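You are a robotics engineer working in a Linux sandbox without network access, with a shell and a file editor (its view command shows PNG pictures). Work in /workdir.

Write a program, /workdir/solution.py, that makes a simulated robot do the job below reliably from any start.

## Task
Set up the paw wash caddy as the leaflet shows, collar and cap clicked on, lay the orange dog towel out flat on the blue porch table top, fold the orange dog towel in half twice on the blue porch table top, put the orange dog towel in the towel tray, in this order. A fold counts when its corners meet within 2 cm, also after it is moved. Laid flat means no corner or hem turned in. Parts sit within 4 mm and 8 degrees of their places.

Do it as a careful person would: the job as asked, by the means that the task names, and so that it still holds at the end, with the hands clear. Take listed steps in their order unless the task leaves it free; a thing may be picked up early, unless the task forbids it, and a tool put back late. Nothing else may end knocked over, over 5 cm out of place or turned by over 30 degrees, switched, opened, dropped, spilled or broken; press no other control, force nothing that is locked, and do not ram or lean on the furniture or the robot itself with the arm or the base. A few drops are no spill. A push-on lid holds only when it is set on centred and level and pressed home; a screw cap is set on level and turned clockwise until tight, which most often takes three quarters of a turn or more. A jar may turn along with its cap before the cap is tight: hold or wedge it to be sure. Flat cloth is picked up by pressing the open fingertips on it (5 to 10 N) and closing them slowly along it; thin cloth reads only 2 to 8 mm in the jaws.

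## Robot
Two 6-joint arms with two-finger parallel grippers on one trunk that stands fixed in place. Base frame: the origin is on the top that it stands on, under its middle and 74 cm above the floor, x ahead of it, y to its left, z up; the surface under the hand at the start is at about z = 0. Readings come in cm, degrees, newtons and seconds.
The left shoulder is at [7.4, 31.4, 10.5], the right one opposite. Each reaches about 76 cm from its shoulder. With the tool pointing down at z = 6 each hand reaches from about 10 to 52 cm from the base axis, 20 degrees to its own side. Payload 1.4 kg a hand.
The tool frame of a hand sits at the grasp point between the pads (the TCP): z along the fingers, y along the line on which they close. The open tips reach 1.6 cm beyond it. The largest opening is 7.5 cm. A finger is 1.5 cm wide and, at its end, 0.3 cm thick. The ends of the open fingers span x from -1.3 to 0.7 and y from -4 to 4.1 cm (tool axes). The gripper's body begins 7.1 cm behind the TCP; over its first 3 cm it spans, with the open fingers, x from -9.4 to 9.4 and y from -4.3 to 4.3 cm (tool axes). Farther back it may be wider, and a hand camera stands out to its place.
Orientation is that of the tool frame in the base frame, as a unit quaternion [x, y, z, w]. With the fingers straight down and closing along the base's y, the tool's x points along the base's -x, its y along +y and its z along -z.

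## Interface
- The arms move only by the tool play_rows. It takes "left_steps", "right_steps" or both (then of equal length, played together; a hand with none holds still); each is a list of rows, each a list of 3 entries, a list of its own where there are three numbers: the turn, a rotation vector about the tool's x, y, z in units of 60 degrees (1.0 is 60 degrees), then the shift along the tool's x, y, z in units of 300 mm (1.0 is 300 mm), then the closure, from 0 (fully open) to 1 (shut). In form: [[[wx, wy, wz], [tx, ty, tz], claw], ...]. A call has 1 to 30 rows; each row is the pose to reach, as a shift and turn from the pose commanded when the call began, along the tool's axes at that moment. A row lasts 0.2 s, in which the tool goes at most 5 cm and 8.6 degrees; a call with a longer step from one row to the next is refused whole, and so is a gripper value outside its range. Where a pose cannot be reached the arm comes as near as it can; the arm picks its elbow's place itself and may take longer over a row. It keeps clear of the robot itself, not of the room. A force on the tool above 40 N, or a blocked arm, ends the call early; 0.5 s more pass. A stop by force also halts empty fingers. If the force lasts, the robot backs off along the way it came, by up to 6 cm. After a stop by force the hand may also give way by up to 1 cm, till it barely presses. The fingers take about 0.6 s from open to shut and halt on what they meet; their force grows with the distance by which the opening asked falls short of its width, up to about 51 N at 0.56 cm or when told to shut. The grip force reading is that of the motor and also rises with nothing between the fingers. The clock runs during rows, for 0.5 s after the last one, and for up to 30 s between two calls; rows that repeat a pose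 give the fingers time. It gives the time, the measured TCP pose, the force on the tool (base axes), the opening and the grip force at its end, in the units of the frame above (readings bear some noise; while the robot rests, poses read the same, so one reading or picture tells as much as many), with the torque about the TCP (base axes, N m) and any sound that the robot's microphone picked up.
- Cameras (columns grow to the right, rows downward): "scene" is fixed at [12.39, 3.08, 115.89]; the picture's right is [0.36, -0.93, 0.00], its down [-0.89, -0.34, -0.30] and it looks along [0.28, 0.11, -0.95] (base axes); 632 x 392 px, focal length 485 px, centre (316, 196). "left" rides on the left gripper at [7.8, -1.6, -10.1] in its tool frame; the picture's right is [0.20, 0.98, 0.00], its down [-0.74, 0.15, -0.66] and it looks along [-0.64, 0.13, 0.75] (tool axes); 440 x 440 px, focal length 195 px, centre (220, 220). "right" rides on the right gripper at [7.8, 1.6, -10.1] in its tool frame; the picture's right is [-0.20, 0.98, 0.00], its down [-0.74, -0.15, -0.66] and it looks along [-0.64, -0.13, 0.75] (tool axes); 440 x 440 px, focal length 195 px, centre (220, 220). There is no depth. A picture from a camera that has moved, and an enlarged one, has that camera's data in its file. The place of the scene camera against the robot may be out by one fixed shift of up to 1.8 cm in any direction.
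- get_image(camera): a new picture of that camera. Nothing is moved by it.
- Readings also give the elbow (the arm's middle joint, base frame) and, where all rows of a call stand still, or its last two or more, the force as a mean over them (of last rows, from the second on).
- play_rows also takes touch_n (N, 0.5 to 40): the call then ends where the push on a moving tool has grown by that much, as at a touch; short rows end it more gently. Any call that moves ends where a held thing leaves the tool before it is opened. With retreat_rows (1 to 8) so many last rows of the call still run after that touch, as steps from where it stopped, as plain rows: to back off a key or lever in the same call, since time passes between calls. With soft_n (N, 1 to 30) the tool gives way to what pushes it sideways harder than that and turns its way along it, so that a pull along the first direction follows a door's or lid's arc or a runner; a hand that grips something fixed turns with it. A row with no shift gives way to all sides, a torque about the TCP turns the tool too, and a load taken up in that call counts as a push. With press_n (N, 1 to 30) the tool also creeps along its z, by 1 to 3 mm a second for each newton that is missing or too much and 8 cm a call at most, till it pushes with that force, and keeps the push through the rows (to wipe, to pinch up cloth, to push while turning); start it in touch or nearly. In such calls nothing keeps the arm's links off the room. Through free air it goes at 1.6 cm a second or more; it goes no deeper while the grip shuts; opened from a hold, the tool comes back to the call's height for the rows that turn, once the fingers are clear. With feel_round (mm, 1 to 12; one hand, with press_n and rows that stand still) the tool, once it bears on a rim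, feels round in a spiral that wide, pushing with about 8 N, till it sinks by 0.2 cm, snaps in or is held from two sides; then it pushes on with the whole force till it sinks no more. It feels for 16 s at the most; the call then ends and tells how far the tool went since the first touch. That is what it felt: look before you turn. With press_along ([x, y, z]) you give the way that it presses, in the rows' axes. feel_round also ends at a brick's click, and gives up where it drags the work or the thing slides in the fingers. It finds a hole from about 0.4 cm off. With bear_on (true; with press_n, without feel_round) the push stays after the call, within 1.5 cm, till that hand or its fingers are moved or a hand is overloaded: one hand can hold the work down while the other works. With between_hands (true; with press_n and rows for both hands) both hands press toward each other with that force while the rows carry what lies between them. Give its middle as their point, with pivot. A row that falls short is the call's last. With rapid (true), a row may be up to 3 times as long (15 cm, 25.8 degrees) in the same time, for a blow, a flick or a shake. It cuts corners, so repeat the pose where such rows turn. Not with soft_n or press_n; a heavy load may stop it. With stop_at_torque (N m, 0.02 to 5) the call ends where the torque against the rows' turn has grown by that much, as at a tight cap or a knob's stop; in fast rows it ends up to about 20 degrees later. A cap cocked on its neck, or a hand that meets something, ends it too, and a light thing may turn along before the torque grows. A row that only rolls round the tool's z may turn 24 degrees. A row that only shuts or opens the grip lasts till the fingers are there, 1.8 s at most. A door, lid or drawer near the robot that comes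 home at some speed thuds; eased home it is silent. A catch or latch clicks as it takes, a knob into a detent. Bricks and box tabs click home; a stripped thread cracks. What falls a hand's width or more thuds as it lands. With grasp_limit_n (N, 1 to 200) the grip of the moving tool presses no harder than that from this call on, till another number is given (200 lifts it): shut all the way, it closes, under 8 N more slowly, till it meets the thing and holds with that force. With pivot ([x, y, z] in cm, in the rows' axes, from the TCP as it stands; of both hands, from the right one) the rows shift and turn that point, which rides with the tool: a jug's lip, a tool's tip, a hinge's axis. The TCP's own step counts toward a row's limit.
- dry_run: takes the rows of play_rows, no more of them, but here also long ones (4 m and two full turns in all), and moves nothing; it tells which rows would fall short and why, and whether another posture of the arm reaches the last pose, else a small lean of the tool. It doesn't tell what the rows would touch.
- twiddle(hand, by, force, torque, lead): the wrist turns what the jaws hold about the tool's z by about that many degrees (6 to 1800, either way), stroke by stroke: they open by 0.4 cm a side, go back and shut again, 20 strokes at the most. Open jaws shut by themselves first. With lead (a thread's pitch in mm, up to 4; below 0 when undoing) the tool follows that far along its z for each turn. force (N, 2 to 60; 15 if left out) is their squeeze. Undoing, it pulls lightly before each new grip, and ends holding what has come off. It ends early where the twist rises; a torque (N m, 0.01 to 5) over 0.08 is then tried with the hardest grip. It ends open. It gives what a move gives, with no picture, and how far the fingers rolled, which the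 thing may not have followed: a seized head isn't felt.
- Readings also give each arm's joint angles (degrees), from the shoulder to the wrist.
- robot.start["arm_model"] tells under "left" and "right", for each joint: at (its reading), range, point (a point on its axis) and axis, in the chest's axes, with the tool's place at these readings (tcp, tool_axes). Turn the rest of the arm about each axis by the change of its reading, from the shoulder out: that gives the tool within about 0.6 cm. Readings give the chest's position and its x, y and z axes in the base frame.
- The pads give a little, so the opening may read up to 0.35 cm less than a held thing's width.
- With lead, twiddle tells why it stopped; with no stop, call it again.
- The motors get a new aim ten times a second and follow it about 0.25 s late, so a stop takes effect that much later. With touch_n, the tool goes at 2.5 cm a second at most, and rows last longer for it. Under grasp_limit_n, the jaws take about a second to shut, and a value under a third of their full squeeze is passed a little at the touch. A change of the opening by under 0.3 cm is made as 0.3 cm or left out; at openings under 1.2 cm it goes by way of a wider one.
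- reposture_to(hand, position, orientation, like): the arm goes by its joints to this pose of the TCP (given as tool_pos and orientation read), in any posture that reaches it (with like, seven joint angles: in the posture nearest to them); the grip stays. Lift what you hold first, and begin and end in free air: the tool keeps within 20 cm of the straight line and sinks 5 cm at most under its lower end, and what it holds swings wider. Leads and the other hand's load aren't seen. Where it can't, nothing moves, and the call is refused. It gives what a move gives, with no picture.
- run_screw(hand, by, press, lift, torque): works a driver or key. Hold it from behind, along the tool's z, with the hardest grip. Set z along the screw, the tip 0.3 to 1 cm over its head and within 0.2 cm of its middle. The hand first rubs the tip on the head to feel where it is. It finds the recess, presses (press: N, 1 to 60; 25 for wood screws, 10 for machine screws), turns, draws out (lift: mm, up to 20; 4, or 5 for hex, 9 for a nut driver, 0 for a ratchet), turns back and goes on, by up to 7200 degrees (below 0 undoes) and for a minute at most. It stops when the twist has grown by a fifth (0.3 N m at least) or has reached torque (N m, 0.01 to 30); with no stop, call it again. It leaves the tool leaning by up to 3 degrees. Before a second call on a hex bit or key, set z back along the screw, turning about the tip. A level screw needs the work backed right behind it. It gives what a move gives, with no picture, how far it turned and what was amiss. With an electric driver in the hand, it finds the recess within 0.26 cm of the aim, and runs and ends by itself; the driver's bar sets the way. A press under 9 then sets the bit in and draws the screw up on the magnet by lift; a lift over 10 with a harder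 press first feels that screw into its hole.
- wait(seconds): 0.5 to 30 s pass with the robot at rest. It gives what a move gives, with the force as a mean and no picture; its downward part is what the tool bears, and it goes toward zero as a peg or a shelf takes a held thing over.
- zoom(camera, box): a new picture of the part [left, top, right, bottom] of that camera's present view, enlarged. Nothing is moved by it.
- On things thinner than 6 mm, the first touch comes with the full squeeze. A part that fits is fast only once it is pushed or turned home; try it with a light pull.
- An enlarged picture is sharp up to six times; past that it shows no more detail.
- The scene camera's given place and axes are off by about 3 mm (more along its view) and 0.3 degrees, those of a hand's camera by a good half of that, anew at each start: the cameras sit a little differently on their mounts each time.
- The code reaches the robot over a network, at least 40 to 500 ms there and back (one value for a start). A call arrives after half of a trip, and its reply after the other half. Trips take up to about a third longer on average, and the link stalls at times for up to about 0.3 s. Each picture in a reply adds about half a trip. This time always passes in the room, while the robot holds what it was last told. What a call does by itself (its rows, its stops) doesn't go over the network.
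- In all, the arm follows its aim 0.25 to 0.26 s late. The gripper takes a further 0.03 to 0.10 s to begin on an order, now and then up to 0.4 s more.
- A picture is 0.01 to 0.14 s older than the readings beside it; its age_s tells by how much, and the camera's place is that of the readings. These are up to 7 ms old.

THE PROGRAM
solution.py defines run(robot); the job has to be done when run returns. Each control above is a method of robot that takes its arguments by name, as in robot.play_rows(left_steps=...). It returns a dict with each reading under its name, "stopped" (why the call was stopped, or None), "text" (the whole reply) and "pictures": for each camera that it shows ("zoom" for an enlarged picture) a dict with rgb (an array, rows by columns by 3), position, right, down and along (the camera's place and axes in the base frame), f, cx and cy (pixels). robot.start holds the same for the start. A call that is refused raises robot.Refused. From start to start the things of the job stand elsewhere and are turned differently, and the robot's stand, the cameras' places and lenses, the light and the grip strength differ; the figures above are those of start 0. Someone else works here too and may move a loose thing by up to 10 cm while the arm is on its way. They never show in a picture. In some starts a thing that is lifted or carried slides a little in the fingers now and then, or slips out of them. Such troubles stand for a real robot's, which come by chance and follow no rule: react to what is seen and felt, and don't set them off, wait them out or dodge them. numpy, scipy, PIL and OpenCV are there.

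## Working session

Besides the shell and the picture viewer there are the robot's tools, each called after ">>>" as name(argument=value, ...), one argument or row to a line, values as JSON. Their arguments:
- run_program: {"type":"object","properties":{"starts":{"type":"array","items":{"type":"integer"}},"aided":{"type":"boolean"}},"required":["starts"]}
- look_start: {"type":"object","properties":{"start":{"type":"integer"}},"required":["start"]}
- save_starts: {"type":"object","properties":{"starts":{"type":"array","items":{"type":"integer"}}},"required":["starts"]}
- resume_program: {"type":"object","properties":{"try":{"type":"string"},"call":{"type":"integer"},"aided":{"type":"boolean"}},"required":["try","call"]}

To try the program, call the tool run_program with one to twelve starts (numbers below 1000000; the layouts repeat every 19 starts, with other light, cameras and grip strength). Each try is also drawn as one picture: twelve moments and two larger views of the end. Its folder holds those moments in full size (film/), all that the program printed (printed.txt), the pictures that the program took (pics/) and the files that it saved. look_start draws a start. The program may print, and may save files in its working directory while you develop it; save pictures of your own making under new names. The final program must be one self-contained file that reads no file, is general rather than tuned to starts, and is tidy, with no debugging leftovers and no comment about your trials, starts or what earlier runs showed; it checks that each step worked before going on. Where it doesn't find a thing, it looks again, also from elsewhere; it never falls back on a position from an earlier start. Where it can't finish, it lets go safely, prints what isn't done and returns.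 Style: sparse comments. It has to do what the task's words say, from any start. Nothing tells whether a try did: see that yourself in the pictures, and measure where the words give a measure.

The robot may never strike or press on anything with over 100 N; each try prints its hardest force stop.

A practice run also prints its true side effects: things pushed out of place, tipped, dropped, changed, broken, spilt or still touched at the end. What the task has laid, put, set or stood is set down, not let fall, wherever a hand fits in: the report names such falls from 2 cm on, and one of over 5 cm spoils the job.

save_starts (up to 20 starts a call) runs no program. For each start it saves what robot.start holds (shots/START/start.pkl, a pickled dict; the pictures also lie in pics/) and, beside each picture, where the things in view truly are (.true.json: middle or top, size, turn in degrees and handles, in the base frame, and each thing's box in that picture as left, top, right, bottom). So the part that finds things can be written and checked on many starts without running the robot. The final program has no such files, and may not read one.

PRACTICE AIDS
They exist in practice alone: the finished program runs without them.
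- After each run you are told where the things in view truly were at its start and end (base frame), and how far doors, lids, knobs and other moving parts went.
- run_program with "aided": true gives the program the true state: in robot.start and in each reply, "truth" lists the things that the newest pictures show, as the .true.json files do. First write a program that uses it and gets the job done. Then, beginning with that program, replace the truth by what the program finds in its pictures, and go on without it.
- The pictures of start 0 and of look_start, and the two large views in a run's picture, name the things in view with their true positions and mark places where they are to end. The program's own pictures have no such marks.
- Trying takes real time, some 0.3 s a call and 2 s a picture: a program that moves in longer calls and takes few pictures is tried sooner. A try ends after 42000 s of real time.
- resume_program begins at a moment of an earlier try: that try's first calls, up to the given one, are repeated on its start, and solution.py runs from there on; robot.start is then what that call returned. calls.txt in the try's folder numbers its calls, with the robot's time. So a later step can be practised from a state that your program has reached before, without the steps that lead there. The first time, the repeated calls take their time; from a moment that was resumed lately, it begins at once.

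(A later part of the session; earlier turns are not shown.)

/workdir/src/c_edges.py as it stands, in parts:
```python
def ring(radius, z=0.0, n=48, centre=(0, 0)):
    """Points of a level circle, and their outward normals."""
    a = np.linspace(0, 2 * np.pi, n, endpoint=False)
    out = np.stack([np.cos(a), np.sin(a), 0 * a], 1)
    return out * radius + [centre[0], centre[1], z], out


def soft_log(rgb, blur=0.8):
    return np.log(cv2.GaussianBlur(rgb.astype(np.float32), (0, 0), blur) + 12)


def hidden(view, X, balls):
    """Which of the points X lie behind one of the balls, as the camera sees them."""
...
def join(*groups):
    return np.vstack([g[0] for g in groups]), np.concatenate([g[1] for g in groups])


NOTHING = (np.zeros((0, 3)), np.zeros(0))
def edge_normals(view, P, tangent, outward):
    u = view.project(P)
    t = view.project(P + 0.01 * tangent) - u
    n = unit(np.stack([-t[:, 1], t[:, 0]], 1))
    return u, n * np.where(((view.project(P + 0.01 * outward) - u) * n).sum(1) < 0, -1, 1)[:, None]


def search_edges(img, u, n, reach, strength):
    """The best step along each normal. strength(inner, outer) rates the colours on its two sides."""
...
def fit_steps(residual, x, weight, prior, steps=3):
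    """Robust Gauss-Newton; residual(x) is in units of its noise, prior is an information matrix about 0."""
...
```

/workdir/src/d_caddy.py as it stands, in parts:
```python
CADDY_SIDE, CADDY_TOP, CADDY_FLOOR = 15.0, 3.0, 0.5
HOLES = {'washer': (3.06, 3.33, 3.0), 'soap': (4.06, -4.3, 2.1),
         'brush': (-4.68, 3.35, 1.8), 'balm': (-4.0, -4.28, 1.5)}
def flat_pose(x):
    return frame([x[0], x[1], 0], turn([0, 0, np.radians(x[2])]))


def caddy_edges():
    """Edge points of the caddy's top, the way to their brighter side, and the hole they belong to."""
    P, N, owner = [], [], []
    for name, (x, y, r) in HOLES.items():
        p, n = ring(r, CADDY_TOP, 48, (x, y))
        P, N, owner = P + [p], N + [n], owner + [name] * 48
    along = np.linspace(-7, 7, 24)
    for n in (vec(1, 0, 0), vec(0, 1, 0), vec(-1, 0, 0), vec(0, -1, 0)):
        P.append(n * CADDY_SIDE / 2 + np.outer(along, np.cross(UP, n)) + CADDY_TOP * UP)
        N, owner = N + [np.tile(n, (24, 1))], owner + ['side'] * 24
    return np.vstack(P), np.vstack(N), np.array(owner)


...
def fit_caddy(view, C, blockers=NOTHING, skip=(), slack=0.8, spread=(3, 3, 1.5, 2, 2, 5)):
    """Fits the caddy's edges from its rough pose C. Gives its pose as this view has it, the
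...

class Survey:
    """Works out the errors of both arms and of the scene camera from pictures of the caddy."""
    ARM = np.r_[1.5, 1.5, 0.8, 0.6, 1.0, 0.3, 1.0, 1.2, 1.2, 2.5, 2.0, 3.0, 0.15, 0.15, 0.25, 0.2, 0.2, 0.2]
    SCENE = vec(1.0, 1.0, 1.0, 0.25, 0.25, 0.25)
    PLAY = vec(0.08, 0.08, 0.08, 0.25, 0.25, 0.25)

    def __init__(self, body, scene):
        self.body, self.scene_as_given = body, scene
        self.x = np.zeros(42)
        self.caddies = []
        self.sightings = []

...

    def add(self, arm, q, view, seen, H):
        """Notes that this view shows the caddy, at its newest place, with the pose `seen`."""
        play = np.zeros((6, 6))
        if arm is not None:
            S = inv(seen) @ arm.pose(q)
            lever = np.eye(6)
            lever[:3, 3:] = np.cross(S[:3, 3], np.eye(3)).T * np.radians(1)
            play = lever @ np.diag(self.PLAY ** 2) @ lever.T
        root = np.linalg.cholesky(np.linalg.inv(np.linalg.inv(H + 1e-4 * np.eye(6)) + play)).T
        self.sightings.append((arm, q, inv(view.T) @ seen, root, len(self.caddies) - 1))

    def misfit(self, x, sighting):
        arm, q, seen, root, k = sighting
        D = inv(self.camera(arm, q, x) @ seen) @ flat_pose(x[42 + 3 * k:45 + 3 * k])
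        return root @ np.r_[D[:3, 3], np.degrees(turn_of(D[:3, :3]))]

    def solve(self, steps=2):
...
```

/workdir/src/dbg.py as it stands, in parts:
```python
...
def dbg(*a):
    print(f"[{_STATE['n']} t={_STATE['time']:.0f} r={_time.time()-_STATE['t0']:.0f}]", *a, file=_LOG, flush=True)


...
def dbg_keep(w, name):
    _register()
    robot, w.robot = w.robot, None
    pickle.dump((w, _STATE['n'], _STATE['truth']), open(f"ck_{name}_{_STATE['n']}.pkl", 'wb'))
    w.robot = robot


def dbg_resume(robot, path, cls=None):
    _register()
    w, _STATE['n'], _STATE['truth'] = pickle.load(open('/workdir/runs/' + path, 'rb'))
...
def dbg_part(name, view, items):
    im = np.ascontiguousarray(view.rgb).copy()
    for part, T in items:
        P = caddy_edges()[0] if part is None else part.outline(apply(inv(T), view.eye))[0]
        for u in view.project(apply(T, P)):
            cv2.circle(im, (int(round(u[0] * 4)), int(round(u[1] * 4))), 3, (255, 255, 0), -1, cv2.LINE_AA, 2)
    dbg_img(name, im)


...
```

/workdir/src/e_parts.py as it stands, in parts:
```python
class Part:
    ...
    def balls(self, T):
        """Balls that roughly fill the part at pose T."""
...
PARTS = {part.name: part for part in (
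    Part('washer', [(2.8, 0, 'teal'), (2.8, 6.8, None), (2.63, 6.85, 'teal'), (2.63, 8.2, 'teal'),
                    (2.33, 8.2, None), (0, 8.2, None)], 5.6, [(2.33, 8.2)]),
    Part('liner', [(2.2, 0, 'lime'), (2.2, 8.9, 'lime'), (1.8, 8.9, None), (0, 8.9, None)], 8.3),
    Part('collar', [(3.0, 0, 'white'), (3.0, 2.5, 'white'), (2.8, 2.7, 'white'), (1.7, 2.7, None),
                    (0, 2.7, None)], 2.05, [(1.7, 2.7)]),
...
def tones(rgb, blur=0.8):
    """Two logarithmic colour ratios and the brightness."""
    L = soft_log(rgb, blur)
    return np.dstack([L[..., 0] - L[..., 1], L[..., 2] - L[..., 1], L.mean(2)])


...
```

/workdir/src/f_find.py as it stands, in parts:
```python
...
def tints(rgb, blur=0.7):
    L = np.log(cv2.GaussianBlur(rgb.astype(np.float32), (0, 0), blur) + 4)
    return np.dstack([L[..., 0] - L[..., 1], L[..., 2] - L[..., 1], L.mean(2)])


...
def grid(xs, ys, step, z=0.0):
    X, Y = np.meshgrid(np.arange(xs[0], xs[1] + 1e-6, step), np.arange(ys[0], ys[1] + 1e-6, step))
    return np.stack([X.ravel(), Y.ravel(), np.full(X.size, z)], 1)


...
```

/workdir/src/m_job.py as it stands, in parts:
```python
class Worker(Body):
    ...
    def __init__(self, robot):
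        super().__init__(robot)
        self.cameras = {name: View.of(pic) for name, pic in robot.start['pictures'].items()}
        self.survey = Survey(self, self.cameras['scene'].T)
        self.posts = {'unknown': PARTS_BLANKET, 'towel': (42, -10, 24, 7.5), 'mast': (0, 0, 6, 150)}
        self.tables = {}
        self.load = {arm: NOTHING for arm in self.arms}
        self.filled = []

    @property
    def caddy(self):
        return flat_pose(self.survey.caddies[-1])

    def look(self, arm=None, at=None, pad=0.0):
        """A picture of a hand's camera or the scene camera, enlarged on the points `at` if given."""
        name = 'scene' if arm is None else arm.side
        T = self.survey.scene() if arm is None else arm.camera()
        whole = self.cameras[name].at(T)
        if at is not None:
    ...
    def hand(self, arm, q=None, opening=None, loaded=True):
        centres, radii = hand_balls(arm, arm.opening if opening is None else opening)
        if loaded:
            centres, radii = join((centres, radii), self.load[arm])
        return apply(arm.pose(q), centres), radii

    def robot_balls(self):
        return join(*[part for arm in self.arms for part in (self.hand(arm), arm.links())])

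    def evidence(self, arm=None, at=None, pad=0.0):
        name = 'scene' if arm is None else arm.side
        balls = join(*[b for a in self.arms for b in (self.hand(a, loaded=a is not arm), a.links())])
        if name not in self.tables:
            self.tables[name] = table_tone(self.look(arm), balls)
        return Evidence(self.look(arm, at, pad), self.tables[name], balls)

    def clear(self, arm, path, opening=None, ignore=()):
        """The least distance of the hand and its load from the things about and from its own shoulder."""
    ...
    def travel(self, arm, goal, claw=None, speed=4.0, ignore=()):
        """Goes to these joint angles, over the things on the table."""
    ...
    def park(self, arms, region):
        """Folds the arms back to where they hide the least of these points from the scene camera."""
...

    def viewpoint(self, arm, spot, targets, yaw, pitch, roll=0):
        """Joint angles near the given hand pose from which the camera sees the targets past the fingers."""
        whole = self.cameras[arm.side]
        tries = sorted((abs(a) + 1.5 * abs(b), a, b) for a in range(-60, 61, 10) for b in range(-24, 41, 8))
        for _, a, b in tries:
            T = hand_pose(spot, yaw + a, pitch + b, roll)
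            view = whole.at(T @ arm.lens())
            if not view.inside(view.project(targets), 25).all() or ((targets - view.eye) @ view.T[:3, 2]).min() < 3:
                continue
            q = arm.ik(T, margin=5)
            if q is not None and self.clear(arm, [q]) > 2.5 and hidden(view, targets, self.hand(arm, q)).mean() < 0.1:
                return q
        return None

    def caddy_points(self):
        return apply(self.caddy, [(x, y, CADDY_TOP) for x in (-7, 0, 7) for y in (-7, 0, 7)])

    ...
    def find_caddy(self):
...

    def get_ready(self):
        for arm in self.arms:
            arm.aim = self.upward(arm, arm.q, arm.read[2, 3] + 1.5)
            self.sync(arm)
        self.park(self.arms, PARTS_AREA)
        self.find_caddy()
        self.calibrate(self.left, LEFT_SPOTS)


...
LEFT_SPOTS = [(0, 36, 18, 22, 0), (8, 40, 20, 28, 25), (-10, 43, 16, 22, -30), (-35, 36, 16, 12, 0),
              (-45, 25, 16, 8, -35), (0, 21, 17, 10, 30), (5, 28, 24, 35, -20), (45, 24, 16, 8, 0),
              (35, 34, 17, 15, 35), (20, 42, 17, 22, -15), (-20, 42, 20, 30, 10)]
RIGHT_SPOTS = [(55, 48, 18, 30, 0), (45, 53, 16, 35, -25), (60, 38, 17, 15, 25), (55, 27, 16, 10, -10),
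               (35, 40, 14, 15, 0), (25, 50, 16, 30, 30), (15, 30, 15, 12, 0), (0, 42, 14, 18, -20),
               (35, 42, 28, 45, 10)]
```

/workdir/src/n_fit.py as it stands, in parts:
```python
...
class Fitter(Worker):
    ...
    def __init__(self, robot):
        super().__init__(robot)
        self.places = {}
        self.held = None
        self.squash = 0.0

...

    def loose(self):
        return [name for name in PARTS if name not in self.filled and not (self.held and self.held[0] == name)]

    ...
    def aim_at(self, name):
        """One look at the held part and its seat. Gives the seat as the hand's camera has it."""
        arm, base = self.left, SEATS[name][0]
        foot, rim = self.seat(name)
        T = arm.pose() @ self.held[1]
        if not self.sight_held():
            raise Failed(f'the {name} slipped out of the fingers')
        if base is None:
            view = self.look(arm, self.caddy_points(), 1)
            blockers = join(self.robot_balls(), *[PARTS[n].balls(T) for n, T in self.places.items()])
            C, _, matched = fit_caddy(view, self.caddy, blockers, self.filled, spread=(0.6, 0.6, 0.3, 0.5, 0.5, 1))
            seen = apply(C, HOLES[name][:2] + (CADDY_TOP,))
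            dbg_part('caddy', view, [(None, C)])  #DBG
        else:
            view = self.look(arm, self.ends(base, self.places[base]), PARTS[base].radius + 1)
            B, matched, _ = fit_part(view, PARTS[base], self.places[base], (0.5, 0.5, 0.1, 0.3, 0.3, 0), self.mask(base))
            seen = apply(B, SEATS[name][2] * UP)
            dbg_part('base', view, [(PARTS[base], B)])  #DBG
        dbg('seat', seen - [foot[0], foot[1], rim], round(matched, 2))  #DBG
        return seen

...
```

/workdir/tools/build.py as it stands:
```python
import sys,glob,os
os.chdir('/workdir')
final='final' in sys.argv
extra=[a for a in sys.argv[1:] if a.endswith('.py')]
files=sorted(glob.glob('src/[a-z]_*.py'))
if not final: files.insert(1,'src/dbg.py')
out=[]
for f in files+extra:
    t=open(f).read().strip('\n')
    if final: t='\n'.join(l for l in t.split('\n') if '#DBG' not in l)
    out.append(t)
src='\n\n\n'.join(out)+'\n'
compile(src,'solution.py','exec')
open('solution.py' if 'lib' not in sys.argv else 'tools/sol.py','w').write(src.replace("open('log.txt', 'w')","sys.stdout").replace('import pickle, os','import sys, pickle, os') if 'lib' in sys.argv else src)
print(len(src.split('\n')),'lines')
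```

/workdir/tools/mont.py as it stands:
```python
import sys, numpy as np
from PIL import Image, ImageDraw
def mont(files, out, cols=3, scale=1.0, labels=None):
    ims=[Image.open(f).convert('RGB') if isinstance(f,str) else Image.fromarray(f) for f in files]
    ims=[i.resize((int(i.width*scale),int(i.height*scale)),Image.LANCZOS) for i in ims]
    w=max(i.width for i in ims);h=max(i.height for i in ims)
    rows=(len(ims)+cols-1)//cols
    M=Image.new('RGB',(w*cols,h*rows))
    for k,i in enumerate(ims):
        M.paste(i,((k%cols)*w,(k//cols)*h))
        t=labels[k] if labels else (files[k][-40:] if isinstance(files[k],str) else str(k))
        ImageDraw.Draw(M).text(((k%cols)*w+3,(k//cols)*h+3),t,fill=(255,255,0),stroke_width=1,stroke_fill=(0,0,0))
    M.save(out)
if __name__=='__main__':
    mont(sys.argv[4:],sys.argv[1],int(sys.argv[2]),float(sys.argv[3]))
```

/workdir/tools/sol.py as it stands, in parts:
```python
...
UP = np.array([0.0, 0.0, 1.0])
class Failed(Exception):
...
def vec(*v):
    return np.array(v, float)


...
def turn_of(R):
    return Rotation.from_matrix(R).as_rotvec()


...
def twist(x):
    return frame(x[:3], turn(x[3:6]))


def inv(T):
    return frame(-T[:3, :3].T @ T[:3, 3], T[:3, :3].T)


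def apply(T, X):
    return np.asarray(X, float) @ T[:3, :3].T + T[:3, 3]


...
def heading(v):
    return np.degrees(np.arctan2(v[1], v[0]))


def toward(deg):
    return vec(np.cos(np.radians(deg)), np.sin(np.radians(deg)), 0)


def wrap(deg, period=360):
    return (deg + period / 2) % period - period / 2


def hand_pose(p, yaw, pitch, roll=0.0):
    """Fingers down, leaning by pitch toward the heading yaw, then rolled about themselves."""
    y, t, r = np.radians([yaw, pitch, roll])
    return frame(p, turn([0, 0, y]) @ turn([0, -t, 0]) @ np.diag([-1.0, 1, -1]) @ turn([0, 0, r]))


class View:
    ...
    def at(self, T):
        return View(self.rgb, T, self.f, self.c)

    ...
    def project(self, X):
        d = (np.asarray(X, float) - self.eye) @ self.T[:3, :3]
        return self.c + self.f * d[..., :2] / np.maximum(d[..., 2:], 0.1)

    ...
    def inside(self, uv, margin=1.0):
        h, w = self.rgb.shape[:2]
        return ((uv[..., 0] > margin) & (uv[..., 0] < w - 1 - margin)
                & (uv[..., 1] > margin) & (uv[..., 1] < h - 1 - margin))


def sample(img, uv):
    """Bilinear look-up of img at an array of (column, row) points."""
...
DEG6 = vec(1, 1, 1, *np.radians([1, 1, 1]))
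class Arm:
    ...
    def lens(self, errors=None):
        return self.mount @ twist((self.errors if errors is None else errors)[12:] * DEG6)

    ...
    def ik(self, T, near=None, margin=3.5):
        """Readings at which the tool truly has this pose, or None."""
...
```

View /workdir/v/a.png

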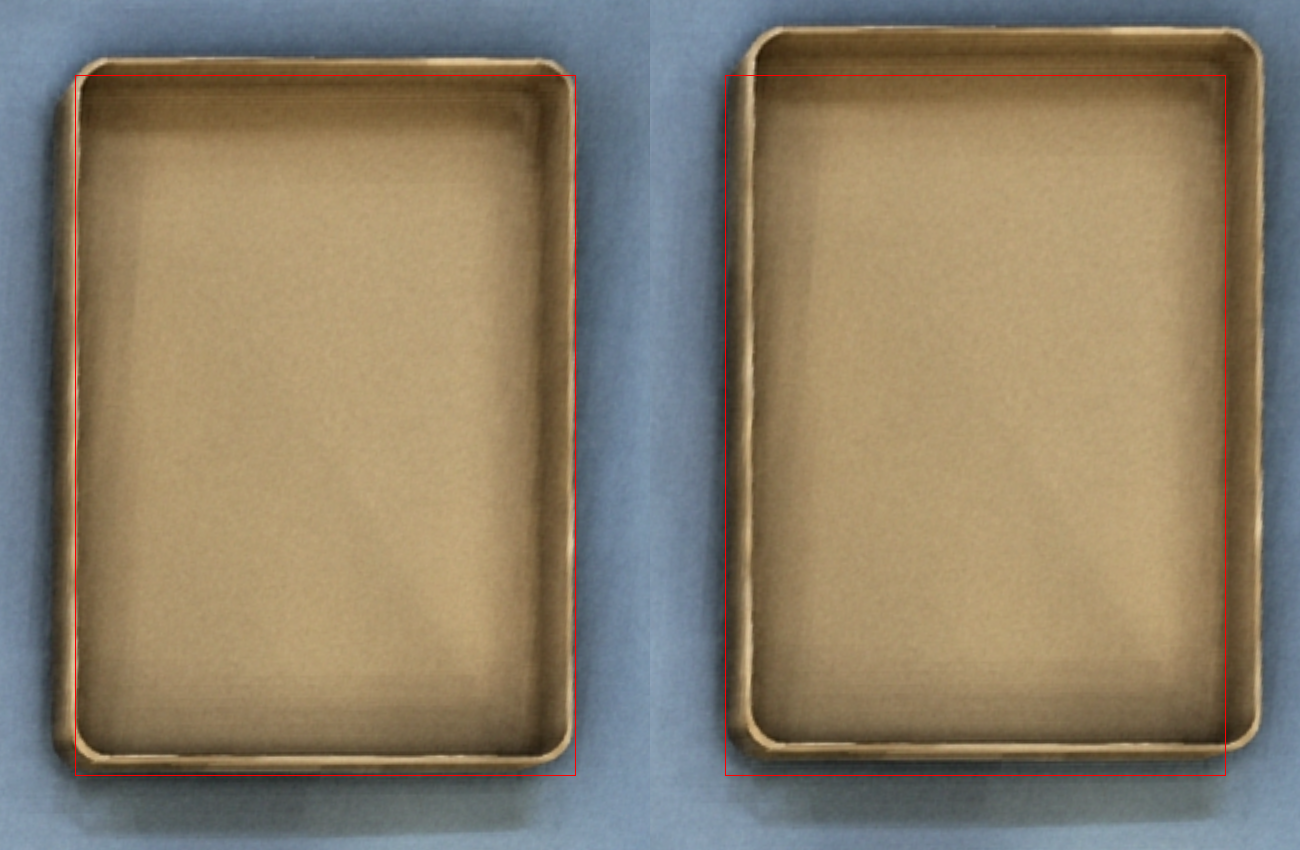

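```bash
cd /workdir && python3 - <<'E'
s=open('src/d_caddy.py').read()
i=s.index('def caddy_edges'); j=s.index('class Survey')
new='''class Caddy:
    """The caddy as a landmark: the rims of its empty holes, and its sides."""
    name, half = 'caddy', (CADDY_SIDE / 2, CADDY_SIDE / 2)

    def __init__(self, filled):
        self.filled = filled

    def edges(self, eye):
        """Edge points, their outward ways, and which of them surely rise in tone that way."""
        rims = [ring(r, CADDY_TOP, 48, (x, y)) for name, (x, y, r) in HOLES.items() if name not in self.filled]
        P, N = (np.vstack(a) for a in zip(sides(self.half, 0.5, CADDY_TOP), *rims))
        return P, N, (np.arange(len(P)) >= 96) | (len(rims) == 0)

    @staticmethod
    def tone(rgb):
        return rgb.mean(-1)

    @staticmethod
    def ratio(rgb):
        return np.log(rgb + 12).mean(-1)


class Tray:
    """The tray as a landmark: its outline against the blue top."""
    name, half = 'tray', (14.0, 10.0)

    def edges(self, eye):
        P, N = sides(self.half, 2.0, CADDY_TOP - 0.08)
        P[((eye - P) * N).sum(1) > 0, 2] = 0.3
        return P, N, np.ones(len(P), bool)

    @staticmethod
    def tone(rgb):
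        return rgb[..., 2] - rgb[..., 0]

    @staticmethod
    def ratio(rgb):
        return np.log((rgb[..., 2] + 12) / (rgb[..., 0] + 12))


def sides(half, short, z):
    """Points along the sides of a rectangle, and their outward ways."""
    P, N = [], []
    for k, n in enumerate((vec(1, 0, 0), vec(0, 1, 0), vec(-1, 0, 0), vec(0, -1, 0))):
        along = np.linspace(-1, 1, 24) * (half[1 - k % 2] - short)
        P, N = P + [n * half[k % 2] + np.outer(along, np.cross(UP, n)) + z * UP], N + [np.tile(n, (24, 1))]
    return np.vstack(P), np.vstack(N)


def search_mark(view, mark, around, reach, yaws, step):
    """The place near `around` where the landmark's edges show best, and a score up to 1."""
    n, pad = int(reach / step), int((np.hypot(*mark.half) + 8) / step)
    line = np.arange(-n - pad, n + pad + 1) * step
    X, Y = np.meshgrid(around[0] + line, around[1] + line, indexing='ij')
    uv = view.project(np.stack([X, Y, 0 * X + CADDY_TOP], -1))
    tone = np.where(view.inside(uv), sample(mark.ratio(blurred(view.rgb)), uv), np.nan)
    best, eye = (-1, None), view.eye - [around[0], around[1], 0]
    for yaw in yaws:
        T = flat_pose([0, 0, yaw])
        P, N, sure = mark.edges(apply(inv(T), eye))
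        keep = sure & (np.arange(len(P)) % 3 == 0)
        P, N = apply(T, P[keep]), apply(T, N[keep])
        P += (eye - P) * ((CADDY_TOP - P[:, 2]) / (eye[2] - P[:, 2]))[:, None]
        inner, outer = (np.clip(np.rint((P + d * N)[:, :2] / step).astype(int) + pad, 0, 2 * pad)
                        for d in vec(-1, 1) * mark.half[0] / 15)
        score = 0
        for (a, b), (c, d) in zip(inner, outer):
            rise = tone[c:c + 2 * n + 1, d:d + 2 * n + 1] - tone[a:a + 2 * n + 1, b:b + 2 * n + 1]
            score = score + np.nan_to_num(np.clip(rise, -0.5, 0.6)) / (0.6 * len(P))
        i, j = np.unravel_index(score.argmax(), score.shape)
        if score[i, j] > best[0]:
            best = (score[i, j], vec(X[i + pad, 0], Y[0, j + pad], yaw))
    return best[1], best[0]


def fit_mark(view, mark, C, blockers=NOTHING, spread=(3, 3, 1.5, 2, 2, 5)):
    """Fits a landmark's edges from its rough pose C. Gives its pose as this view has it, the
    information of that pose (about its own axes) and the share of edge that matched."""
    P, N, sure = mark.edges(apply(inv(C), view.eye))
    W = apply(C, P)
    keep = view.inside(view.project(W), 4) & ~hidden(view, W, blockers)
    P, N, sure = P[keep], N[keep], sure[keep]
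    if sure.sum() < 24:
        return C, np.zeros((6, 6)), 0.0
    img = mark.tone(blurred(view.rgb))
    scale = view.f / np.linalg.norm(C[:3, 3] - view.eye)
    x, prior = np.zeros(6), np.diag(1 / vec(*spread) ** 2)

    def strength(inner, outer):
        return np.where(sure[:, None], outer - inner, np.abs(outer - inner))

    def residual(x):
        return ((view.project(apply(C @ twist(x * DEG6), P)) - found) * n).sum(1) / max(0.4, 0.15 * reach * scale)

    for reach in (0.11 * mark.half[0], 0.065 * mark.half[0], 0.04 * mark.half[0], 0.027 * mark.half[0]):
        T = C @ twist(x * DEG6)
        u, n = edge_normals(view, apply(T, P), np.cross(N, UP) @ T[:3, :3].T, N @ T[:3, :3].T)
        found, power = search_edges(img, u, n, max(2.0, reach * scale), strength)
        x, H = fit_steps(residual, x, (power > 3) * np.where(sure, 1.0, 0.3 * (reach < 0.4)), prior)
    return C @ twist(x * DEG6), H / 12, ((np.abs(residual(x)) < 2.5) & (power > 3))[sure].mean()


'''
s=s[:i]+new+s[j:]
s=s.replace('from pictures of the caddy','from pictures of landmarks').replace('self.caddies','self.places')
s=s.replace('''def add(self, arm, q, view, seen, H):
        """Notes that this view shows the caddy, at its newest place, with the pose `seen`."""''','''def add(self, k, arm, q, view, seen, H):
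        """Notes that this view shows the landmark at place k with the pose `seen`."""''').replace('root, len(self.places) - 1))','root, k))')
open('src/d_caddy.py','w').write(s)
s=open('src/c_edges.py').read()
s=s.replace('''def soft_log(rgb, blur=0.8):
    return np.log(cv2.GaussianBlur(rgb.astype(np.float32), (0, 0), blur) + 12)''','''def blurred(rgb, blur=0.8):
    return cv2.GaussianBlur(rgb.astype(np.float32), (0, 0), blur)''')
open('src/c_edges.py','w').write(s)
s=open('src/e_parts.py').read()
s=s.replace('L = soft_log(rgb, blur)','L = np.log(blurred(rgb, blur) + 12)')
open('src/e_parts.py','w').write(s)
s=open('src/f_find.py').read()
s=s.replace('np.log(cv2.GaussianBlur(rgb.astype(np.float32), (0, 0), blur) + 4)','np.log(blurred(rgb, blur) + 4)')
open('src/f_find.py','w').write(s)

s=open('src/m_job.py').read()
s=s.replace('''        self.filled = []

    @property
    def caddy(self):
        return flat_pose(self.survey.caddies[-1])
''','''        self.filled = []
        self.marks = {'caddy': Caddy(self.filled), 'tray': Tray()}
        self.index = {}

    def place(self, name):
        return flat_pose(self.survey.places[self.index[name]])

    @property
    def caddy(self):
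        return self.place('caddy')
''')
i=s.index('    def viewpoint'); j=s.index('    def get_ready')
s=s[:i]+'''    def viewpoint(self, arm, spot, targets, yaw, pitch, roll=0, share=0.9):
        """Joint angles near the given hand pose from which the camera sees the targets past the fingers."""
        whole = self.cameras[arm.side]
        tries = sorted((abs(a) + 1.5 * abs(b), a, b) for a in range(-60, 61, 10) for b in range(-24, 41, 8))
        for _, a, b in tries:
            T = hand_pose(spot, yaw + a, pitch + b, roll)
            view = whole.at(T @ arm.lens())
            seen = view.inside(view.project(targets), 25) & ((targets - view.eye) @ view.T[:3, 2] > 3)
            if seen.mean() < share:
                continue
            q = arm.ik(T, margin=5)
            if q is not None and self.clear(arm, [q]) > 2.5 and (seen & ~hidden(view, targets, self.hand(arm, q))).mean() >= share:
                return q
        return None

    def outline(self, name):
        half = self.marks[name].half
        return apply(self.place(name), sides(half, 0.5, CADDY_TOP)[0][::3])

    def sight_mark(self, name, arm, reach=0.0, turns=(0,)):
        """Fits a landmark in a new picture and adds it to the survey. Tells if it showed."""
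        mark, C, here = self.marks[name], self.place(name), self.survey.places[self.index[name]]
        view = self.look(arm, self.outline(name), reach + 1)
        if reach:
            C = flat_pose(search_mark(view, mark, here, reach, here[2] + np.array(turns), mark.half[0] / 30)[0])
        C, H, matched = fit_mark(view, mark, C, self.blockers())
        D = inv(self.place(name)) @ C  #DBG
        dbg('sight', name, arm and arm.side, D[:3, 3], np.degrees(turn_of(D[:3, :3])), round(matched, 2))  #DBG
        dbg_part('mark', view, [(mark, C)])  #DBG
        if matched < 0.6:
            return False
        self.survey.add(self.index[name], arm, None if arm is None else arm.q, view, C, H)
        self.survey.solve()
        return True

    def find_mark(self, name, arm, around):
        """Finds a landmark with the scene camera, moving this arm aside if need be."""
        for attempt in range(3):
            place, score = search_mark(self.look(), self.marks[name], around, 40, np.arange(-180, 180, 5), 0.5)
            dbg('find', name, place, round(score, 2))  #DBG
            self.index[name] = len(self.survey.places)
            self.survey.places.append(place)
            if score > 0.45 and self.sight_mark(name, None, 1.5, (-3, 0, 3)):
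                return
            self.survey.places.pop()
            swing = arm.out * (100 - 40 * attempt)
            self.travel(arm, arm.ik(hand_pose(arm.base + 22 * toward(swing) + 22 * UP, swing, 32)))
        raise Failed(f'the {name} was not found')

    def calibrate(self, arm, name, spots, share=0.9):
        """Looks at a landmark from many postures. spots: bearing, radius, height, pitch and roll of the hand."""
        for k, (bearing, radius, height, pitch, roll) in enumerate(spots):
            spot = arm.base + radius * toward(bearing) + height * UP
            targets = self.outline(name)
            yaw = bearing + 0.5 * wrap(heading(targets.mean(0) - spot + 12 * toward(bearing)) - bearing)
            q = self.viewpoint(arm, spot, targets, yaw, pitch, roll, share)
            if q is None:
                dbg('no viewpoint', k)  #DBG
                continue
            self.travel(arm, q)
            known = sum(s[0] is arm for s in self.survey.sightings)
            self.sight_mark(name, arm, 7 if known < 2 else 3, np.arange(-8, 9, 2) if known < 3 else (0,))
        if sum(s[0] is arm for s in self.survey.sightings) < 4:
            raise Failed(f'the {arm.side} hand camera did not see the {name} often enough')
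        self.survey.solve(3)

'''+s[j:]
s=s.replace('''        self.find_caddy()
        self.calibrate(self.left, LEFT_SPOTS)''','''        self.find_mark('caddy', self.left, (45, 20))
        self.calibrate(self.left, 'caddy', LEFT_SPOTS)''')
s=s.replace('''    def evidence(self''','''    def blockers(self):
        return self.robot_balls()

    def evidence(self''')
s=s[:s.index('RIGHT_SPOTS')]+'''RIGHT_SPOTS = [(0, 22, 19, 12, -20), (0, 32, 22, 22, 15), (5, 42, 22, 30, -10), (-20, 42, 18, 25, 30),
               (-35, 27, 17, 8, 0), (22, 46, 17, 28, -25), (35, 36, 16, 12, 0), (45, 25, 16, 8, 30),
               (20, 30, 27, 35, -30), (25, 38, 12, 10, 20)]
'''
open('src/m_job.py','w').write(s)

s=open('src/n_fit.py').read()
s=s.replace('''            view = self.look(arm, self.caddy_points(), 1)
            blockers = join(self.robot_balls(), *[PARTS[n].balls(T) for n, T in self.places.items()])
            C, _, matched = fit_caddy(view, self.caddy, blockers, self.filled, spread=(0.6, 0.6, 0.3, 0.5, 0.5, 1))''','''            view = self.look(arm, self.outline('caddy'), 1)
            C, _, matched = fit_mark(view, self.marks['caddy'], self.caddy, self.blockers(), (0.6, 0.6, 0.3, 0.5, 0.5, 1))''')
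s=s.replace("[(None, C)]","[(self.marks['caddy'], C)]")
s=s.replace('''    def loose(self):''','''    def blockers(self):
        return join(self.robot_balls(), *[PARTS[name].balls(T) for name, T in self.places.items()])

    def loose(self):''')
open('src/n_fit.py','w').write(s)
s=open('src/dbg.py').read()
s=s.replace("P = caddy_edges()[0] if part is None else part.outline(apply(inv(T), view.eye))[0]","P = (part.edges if hasattr(part, 'edges') else part.outline)(apply(inv(T), view.eye))[0]")
s=s.replace('''    w.robot = robot
    if cls:''','''    w.robot = robot
    if hasattr(w.survey, 'caddies'):
        w.survey.places = w.survey.__dict__.pop('caddies')
        w.marks, w.index = {'caddy': Caddy(w.filled), 'tray': Tray()}, {'caddy': len(w.survey.places) - 1}
    if cls:''')
open('src/dbg.py','w').write(s)
E
cat > /tmp/exp.py <<'E'
def run(robot):
    w=dbg_resume(robot,'014_start2/ck_cap_274.pkl')
    w.park(w.arms, grid((22,58),(-48,20),6,2.0))
    w.find_mark('tray',w.right,(45,-25))
    w.posts['tray']=np.c_[apply(w.place('tray'),grid((-12,12),(-8,8),4))[:,:2],[(3,3)]*35]
    w.calibrate(w.right,'tray',RIGHT_SPOTS,0.65)
    dbg(w.right.errors); dbg(w.survey.places, w.survey.x[36:])
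    dbg([round(float(np.linalg.norm(w.survey.misfit(np.r_[w.survey.x,np.ravel(w.survey.places)],s))),1) for s in w.survey.sightings])
    dbg_keep(w,'tray')
    w.calibrate(w.right,'caddy',[(55, 48, 18, 30, 0), (45, 53, 16, 35, -25), (60, 38, 17, 15, 25)],0.7)
    dbg(w.right.errors); dbg(w.survey.places, w.survey.x[36:])
    dbg([round(float(np.linalg.norm(w.survey.misfit(np.r_[w.survey.x,np.ravel(w.survey.places)],s))),1) for s in w.survey.sightings])
    dbg_keep(w,'both')
E
python3 tools/build.py /tmp/exp.py
```

```text
1513 lines
```

>>> resume_program(
  try="014_start2",
  call=274,
  aided=true,
)

```text
start 2: the program ran to its end; ended at 417 s after 22 calls; force stops 0; side effects: none; picture: runs/016_start2/film.png
truly, at the start (base frame, cm): paw washer middle [25.9, 12.1, 4.1], turned 2.0 degrees; paw soap middle [31.5, 32.7, 5.0], turned 131.0 degrees; paw balm stick middle [37.3, 16.5, 3.8], turned 30.0 degrees; mud brush middle [45.9, 17.1, 3.5], turned 145.0 degrees; bristle liner middle [24.3, 31.6, 4.5], turned 85.0 degrees; splash collar middle [53.5, 45.2, 1.4], turned 125.0 degrees; balm cap middle [40.5, 58.3, 1.1], turned -74.0 degrees; orange dog towel middle [39.3, -4.0, 2.3], its own corners [[42.2, -6.6, 0.4], [51.3, -1.4, 0.3], [44.8, -5.9, 2.0], [25.8, -17.2, 1.2]], 27% lying open; blue porch table top top [57.5, 0.0, 0.0], turned -180.0 degrees; tray top [40.0, -35.0, 0.4], turned -90.0 degrees; towel tray middle [40.0, -35.0, 1.5], turned -90.0 degrees; paw wash caddy middle [50.0, 29.5, 1.5], turned -90.0 degrees
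truly, at the end (base frame, cm): paw washer middle [53.1, 32.8, 4.6], turned 42.0 degrees; paw soap middle [54.1, 25.2, 5.5], turned 119.0 degrees; paw balm stick middle [46.1, 25.2, 4.3], turned 47.0 degrees; mud brush middle [45.4, 33.0, 4.0], turned 167.0 degrees; bristle liner middle [53.0, 32.8, 5.4], turned 48.0 degrees; splash collar middle [53.1, 32.8, 8.9], turned 110.0 degrees; balm cap middle [46.1, 25.2, 7.5], turned -120.0 degrees; orange dog towel middle [39.3, -4.0, 2.3], its own corners [[42.2, -6.6, 0.4], [51.3, -1.4, 0.3], [44.8, -5.9, 2.0], [25.8, -17.2, 1.2]], 27% lying open; blue porch table top top [57.5, 0.0, 0.0], turned -180.0 degrees; tray top [40.0, -35.0, 0.4], turned -90.0 degrees; paw wash caddy middle [50.0, 29.5, 1.5], turned -90.0 degrees; towel tray middle [40.0, -35.0, 1.5], turned -90.0 degrees
```

```bash
cd /workdir && R=runs/016_start2; grep -v travel $R/log.txt | sed 's/  */ /g' | cut -c1-260; python3 tools/mont.py v/a.png 4 0.8 $R/*mark.jpg
```

```text
[277 t=387 r=4] find tray [ 40.5 -35. -180. ] 1.0
[278 t=387 r=5] sight tray None [-0.07 -0.14 0.32] [-0.44 0.59 0.04] 1.0
[280 t=391 r=7] sight tray right [0.6 0.17 0.31] [-0.05 0.49 0.31] 0.98
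[282 t=394 r=9] sight tray right [-0.04 -0.11 -0.17] [-0.23 0.38 -0.14] 0.99
[282 t=394 r=10] no viewpoint 2
[282 t=394 r=10] no viewpoint 3
[284 t=397 r=12] sight tray right [0.07 0.33 0.01] [ 0.25 -0.16 -0.29] 0.95
[284 t=397 r=12] no viewpoint 5
[286 t=402 r=16] sight tray right [ 0.03 -0.17 -0.17] [-0.78 -0.06 0.25] 0.97
[288 t=404 r=18] sight tray right [-0.11 -0.13 -0.28] [-0.21 -0.14 0.27] 0.97
[288 t=404 r=18] no viewpoint 8
[290 t=407 r=20] sight tray right [ 0. -0.08 0.06] [ 0.06 0.1 -0.02] 0.98
[290 t=407 r=20] [ 1.08 0.19 -0.24 -0.2 -0.96 -0.02 -0.16 0.37 0.42 0.88 0.1 0.02 0.09 0.03 0.1 -0.13 0.04 -0.01]
[290 t=407 r=20] [array([50.34, 30.08, -0.02]), array([ 40.19, -34.81, -180.17])] [-0.24 -0.11 0.29 0.11 -0.01 0.04]
[290 t=407 r=20] [0.8, 0.8, 1.2, 2.2, 1.1, 1.6, 1.4, 0.8, 1.6, 0.9, 2.5, 1.5, 1.5, 0.9, 0.7, 1.0, 0.8, 1.4, 0.6]
[292 t=411 r=23] sight caddy right [-2.15 -3.46 0.23] [-0.75 -1.16 -1.14] 0.68
[294 t=414 r=25] sight caddy right [ 1.41 -0.34 -0.67] [ 0.24 -0.11 -0.88] 0.77
[296 t=417 r=27] sight caddy right [-1.95 -1.15 0.76] [ 0.97 -0.67 -0.68] 0.66
[296 t=417 r=28] [ 0.59 1.44 0.52 0.67 -0.11 -0.06 -0.66 0.62 -0.44 1.05 0.64 -0.31 -0.1 0.31 1.25 -0.29 -0.08 -0. ]
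[296 t=417 r=28] [array([50.8 , 29.57, -0.03]), array([ 40.78, -35.06, -180.53])] [-0.23 -0.44 -0.35 0.04 -0.34 0.08]
[296 t=417 r=28] [2.6, 0.8, 1.2, 2.2, 1.1, 1.6, 1.4, 0.8, 1.6, 0.9, 2.5, 1.5, 2.9, 7.6, 2.5, 2.9, 2.1, 3.5, 2.4, 12.2, 6.2, 7.5]
```

View /workdir/v/a.png

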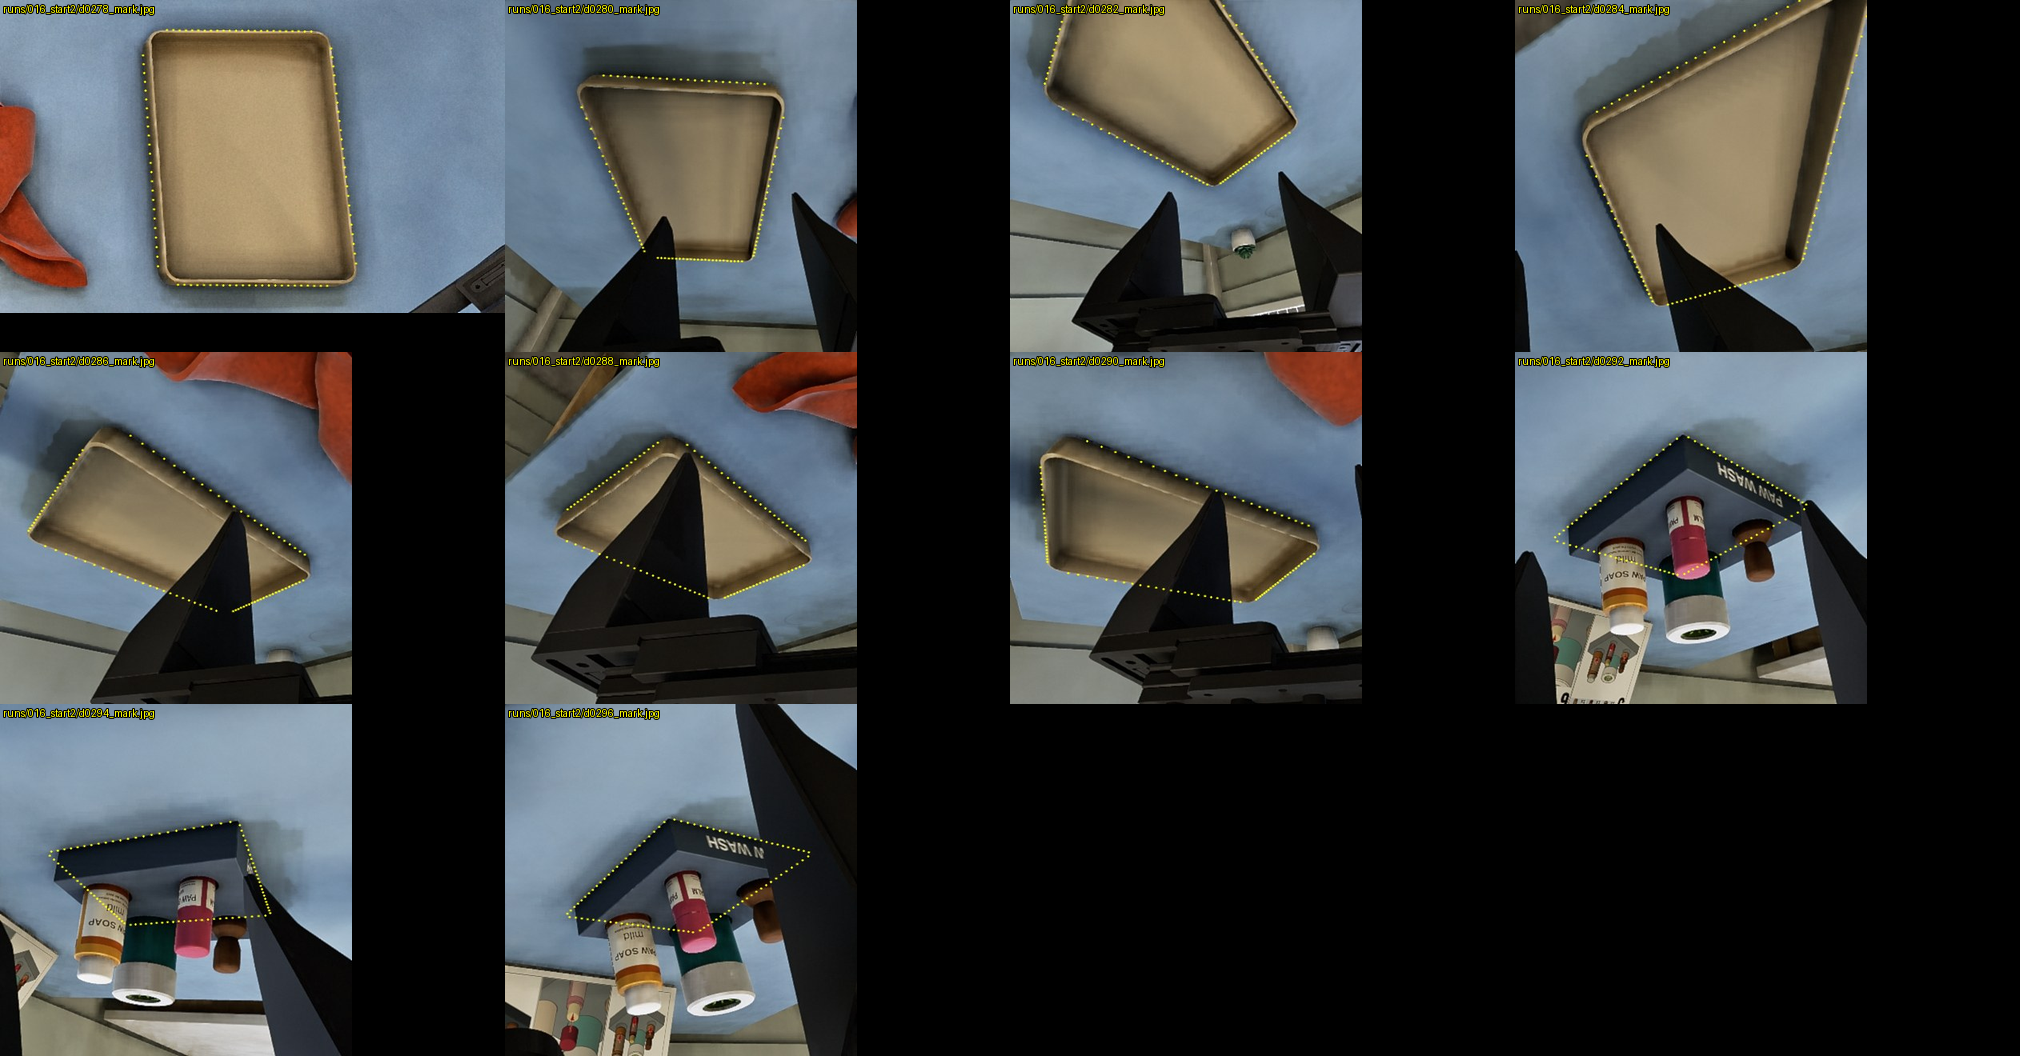

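```bash
cd /workdir && python3 - <<'E'
s=open('src/d_caddy.py').read()
s=s.replace('''        return P, N, (np.arange(len(P)) >= 96) | (len(rims) == 0)''','''        if not rims:
            P[((eye - P) * N).sum(1) > 0, 2] = 0.05
        return P, N, (np.arange(len(P)) >= 96) | (not rims)''')
open('src/d_caddy.py','w').write(s)
E
python3 tools/build.py /tmp/exp.py
```

```text
1515 lines
```

>>> resume_program(
  try="014_start2",
  call=274,
  aided=true,
)

```text
start 2: the program ran to its end; ended at 418 s after 22 calls; force stops 0; side effects: none; picture: runs/017_start2/film.png
truly, at the start (base frame, cm): paw washer middle [25.9, 12.1, 4.1], turned 2.0 degrees; paw soap middle [31.5, 32.7, 5.0], turned 131.0 degrees; paw balm stick middle [37.3, 16.5, 3.8], turned 30.0 degrees; mud brush middle [45.9, 17.1, 3.5], turned 145.0 degrees; bristle liner middle [24.3, 31.6, 4.5], turned 85.0 degrees; splash collar middle [53.5, 45.2, 1.4], turned 125.0 degrees; balm cap middle [40.5, 58.3, 1.1], turned -74.0 degrees; orange dog towel middle [39.3, -4.0, 2.3], its own corners [[42.2, -6.6, 0.4], [51.3, -1.4, 0.3], [44.8, -5.9, 2.0], [25.8, -17.2, 1.2]], 27% lying open; blue porch table top top [57.5, 0.0, 0.0], turned -180.0 degrees; tray top [40.0, -35.0, 0.4], turned -90.0 degrees; towel tray middle [40.0, -35.0, 1.5], turned -90.0 degrees; paw wash caddy middle [50.0, 29.5, 1.5], turned -90.0 degrees
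truly, at the end (base frame, cm): paw washer middle [53.1, 32.8, 4.6], turned 42.0 degrees; paw soap middle [54.1, 25.2, 5.5], turned 119.0 degrees; paw balm stick middle [46.1, 25.2, 4.3], turned 47.0 degrees; mud brush middle [45.4, 33.0, 4.0], turned 167.0 degrees; bristle liner middle [53.0, 32.8, 5.4], turned 48.0 degrees; splash collar middle [53.1, 32.8, 8.9], turned 110.0 degrees; balm cap middle [46.1, 25.2, 7.5], turned -120.0 degrees; orange dog towel middle [39.3, -4.0, 2.3], its own corners [[42.2, -6.6, 0.4], [51.3, -1.4, 0.3], [44.8, -5.9, 2.0], [25.8, -17.2, 1.2]], 27% lying open; blue porch table top top [57.5, 0.0, 0.0], turned -180.0 degrees; tray top [40.0, -35.0, 0.4], turned -90.0 degrees; paw wash caddy middle [50.0, 29.5, 1.5], turned -90.0 degrees; towel tray middle [40.0, -35.0, 1.5], turned -90.0 degrees
```

```bash
cd /workdir && R=runs/017_start2; grep -v travel $R/log.txt | sed 's/  */ /g' | cut -c1-260 | tail -9; ls $R/*.pkl; tail -3 $R/calls.txt
```

```text
[290 t=407 r=20] [ 1.04 0.18 -0.21 -0.23 -0.85 -0.01 -0.12 0.3 0.46 0.83 0.13 0.05 0.1 0.04 0.11 -0.15 0.05 -0.01]
[290 t=407 r=20] [array([50.35, 30.09, -0.02]), array([ 40.21, -34.8 , -180.17])] [-0.23 -0.11 0.29 0.11 -0.02 0.03]
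[290 t=407 r=20] [0.8, 0.8, 1.2, 2.2, 1.1, 1.6, 1.4, 0.8, 1.6, 0.9, 2.5, 1.5, 1.5, 0.9, 0.8, 1.1, 0.9, 1.2, 1.0]
[292 t=412 r=24] sight caddy right [ 0.13 -0.31 -0.01] [ 0.54 -0.03 -0.22] 0.98
[294 t=414 r=26] sight caddy right [ 0.22 -0.21 0.08] [ 0.03 -0.07 0.03] 1.0
[296 t=417 r=29] sight caddy right [-0.14 0.31 0.07] [ 0.27 -0.31 0.32] 0.98
[296 t=417 r=29] [ 0.92 0.27 -0.09 -0.23 -0.99 0. 0.03 0.53 0.35 0.87 0.27 0.22 0.1 0.1 0.38 -0.09 0.07 0.02]
[296 t=417 r=29] [array([50.43, 30.05, -0.04]), array([ 40.28, -34.79, -180.19])] [-0.21 -0.13 0.2 0.11 -0.05 0.03]
[296 t=417 r=29] [1.0, 0.8, 1.2, 2.2, 1.1, 1.6, 1.4, 0.8, 1.6, 0.9, 2.5, 1.5, 1.5, 1.3, 0.9, 1.3, 1.0, 1.1, 0.8, 1.6, 1.3, 1.5]
runs/017_start2/ck_both_296.pkl
runs/017_start2/ck_tray_290.pkl
294 414.3 s zoom
295 417.2 s play_rows
296 417.4 s zoom
```

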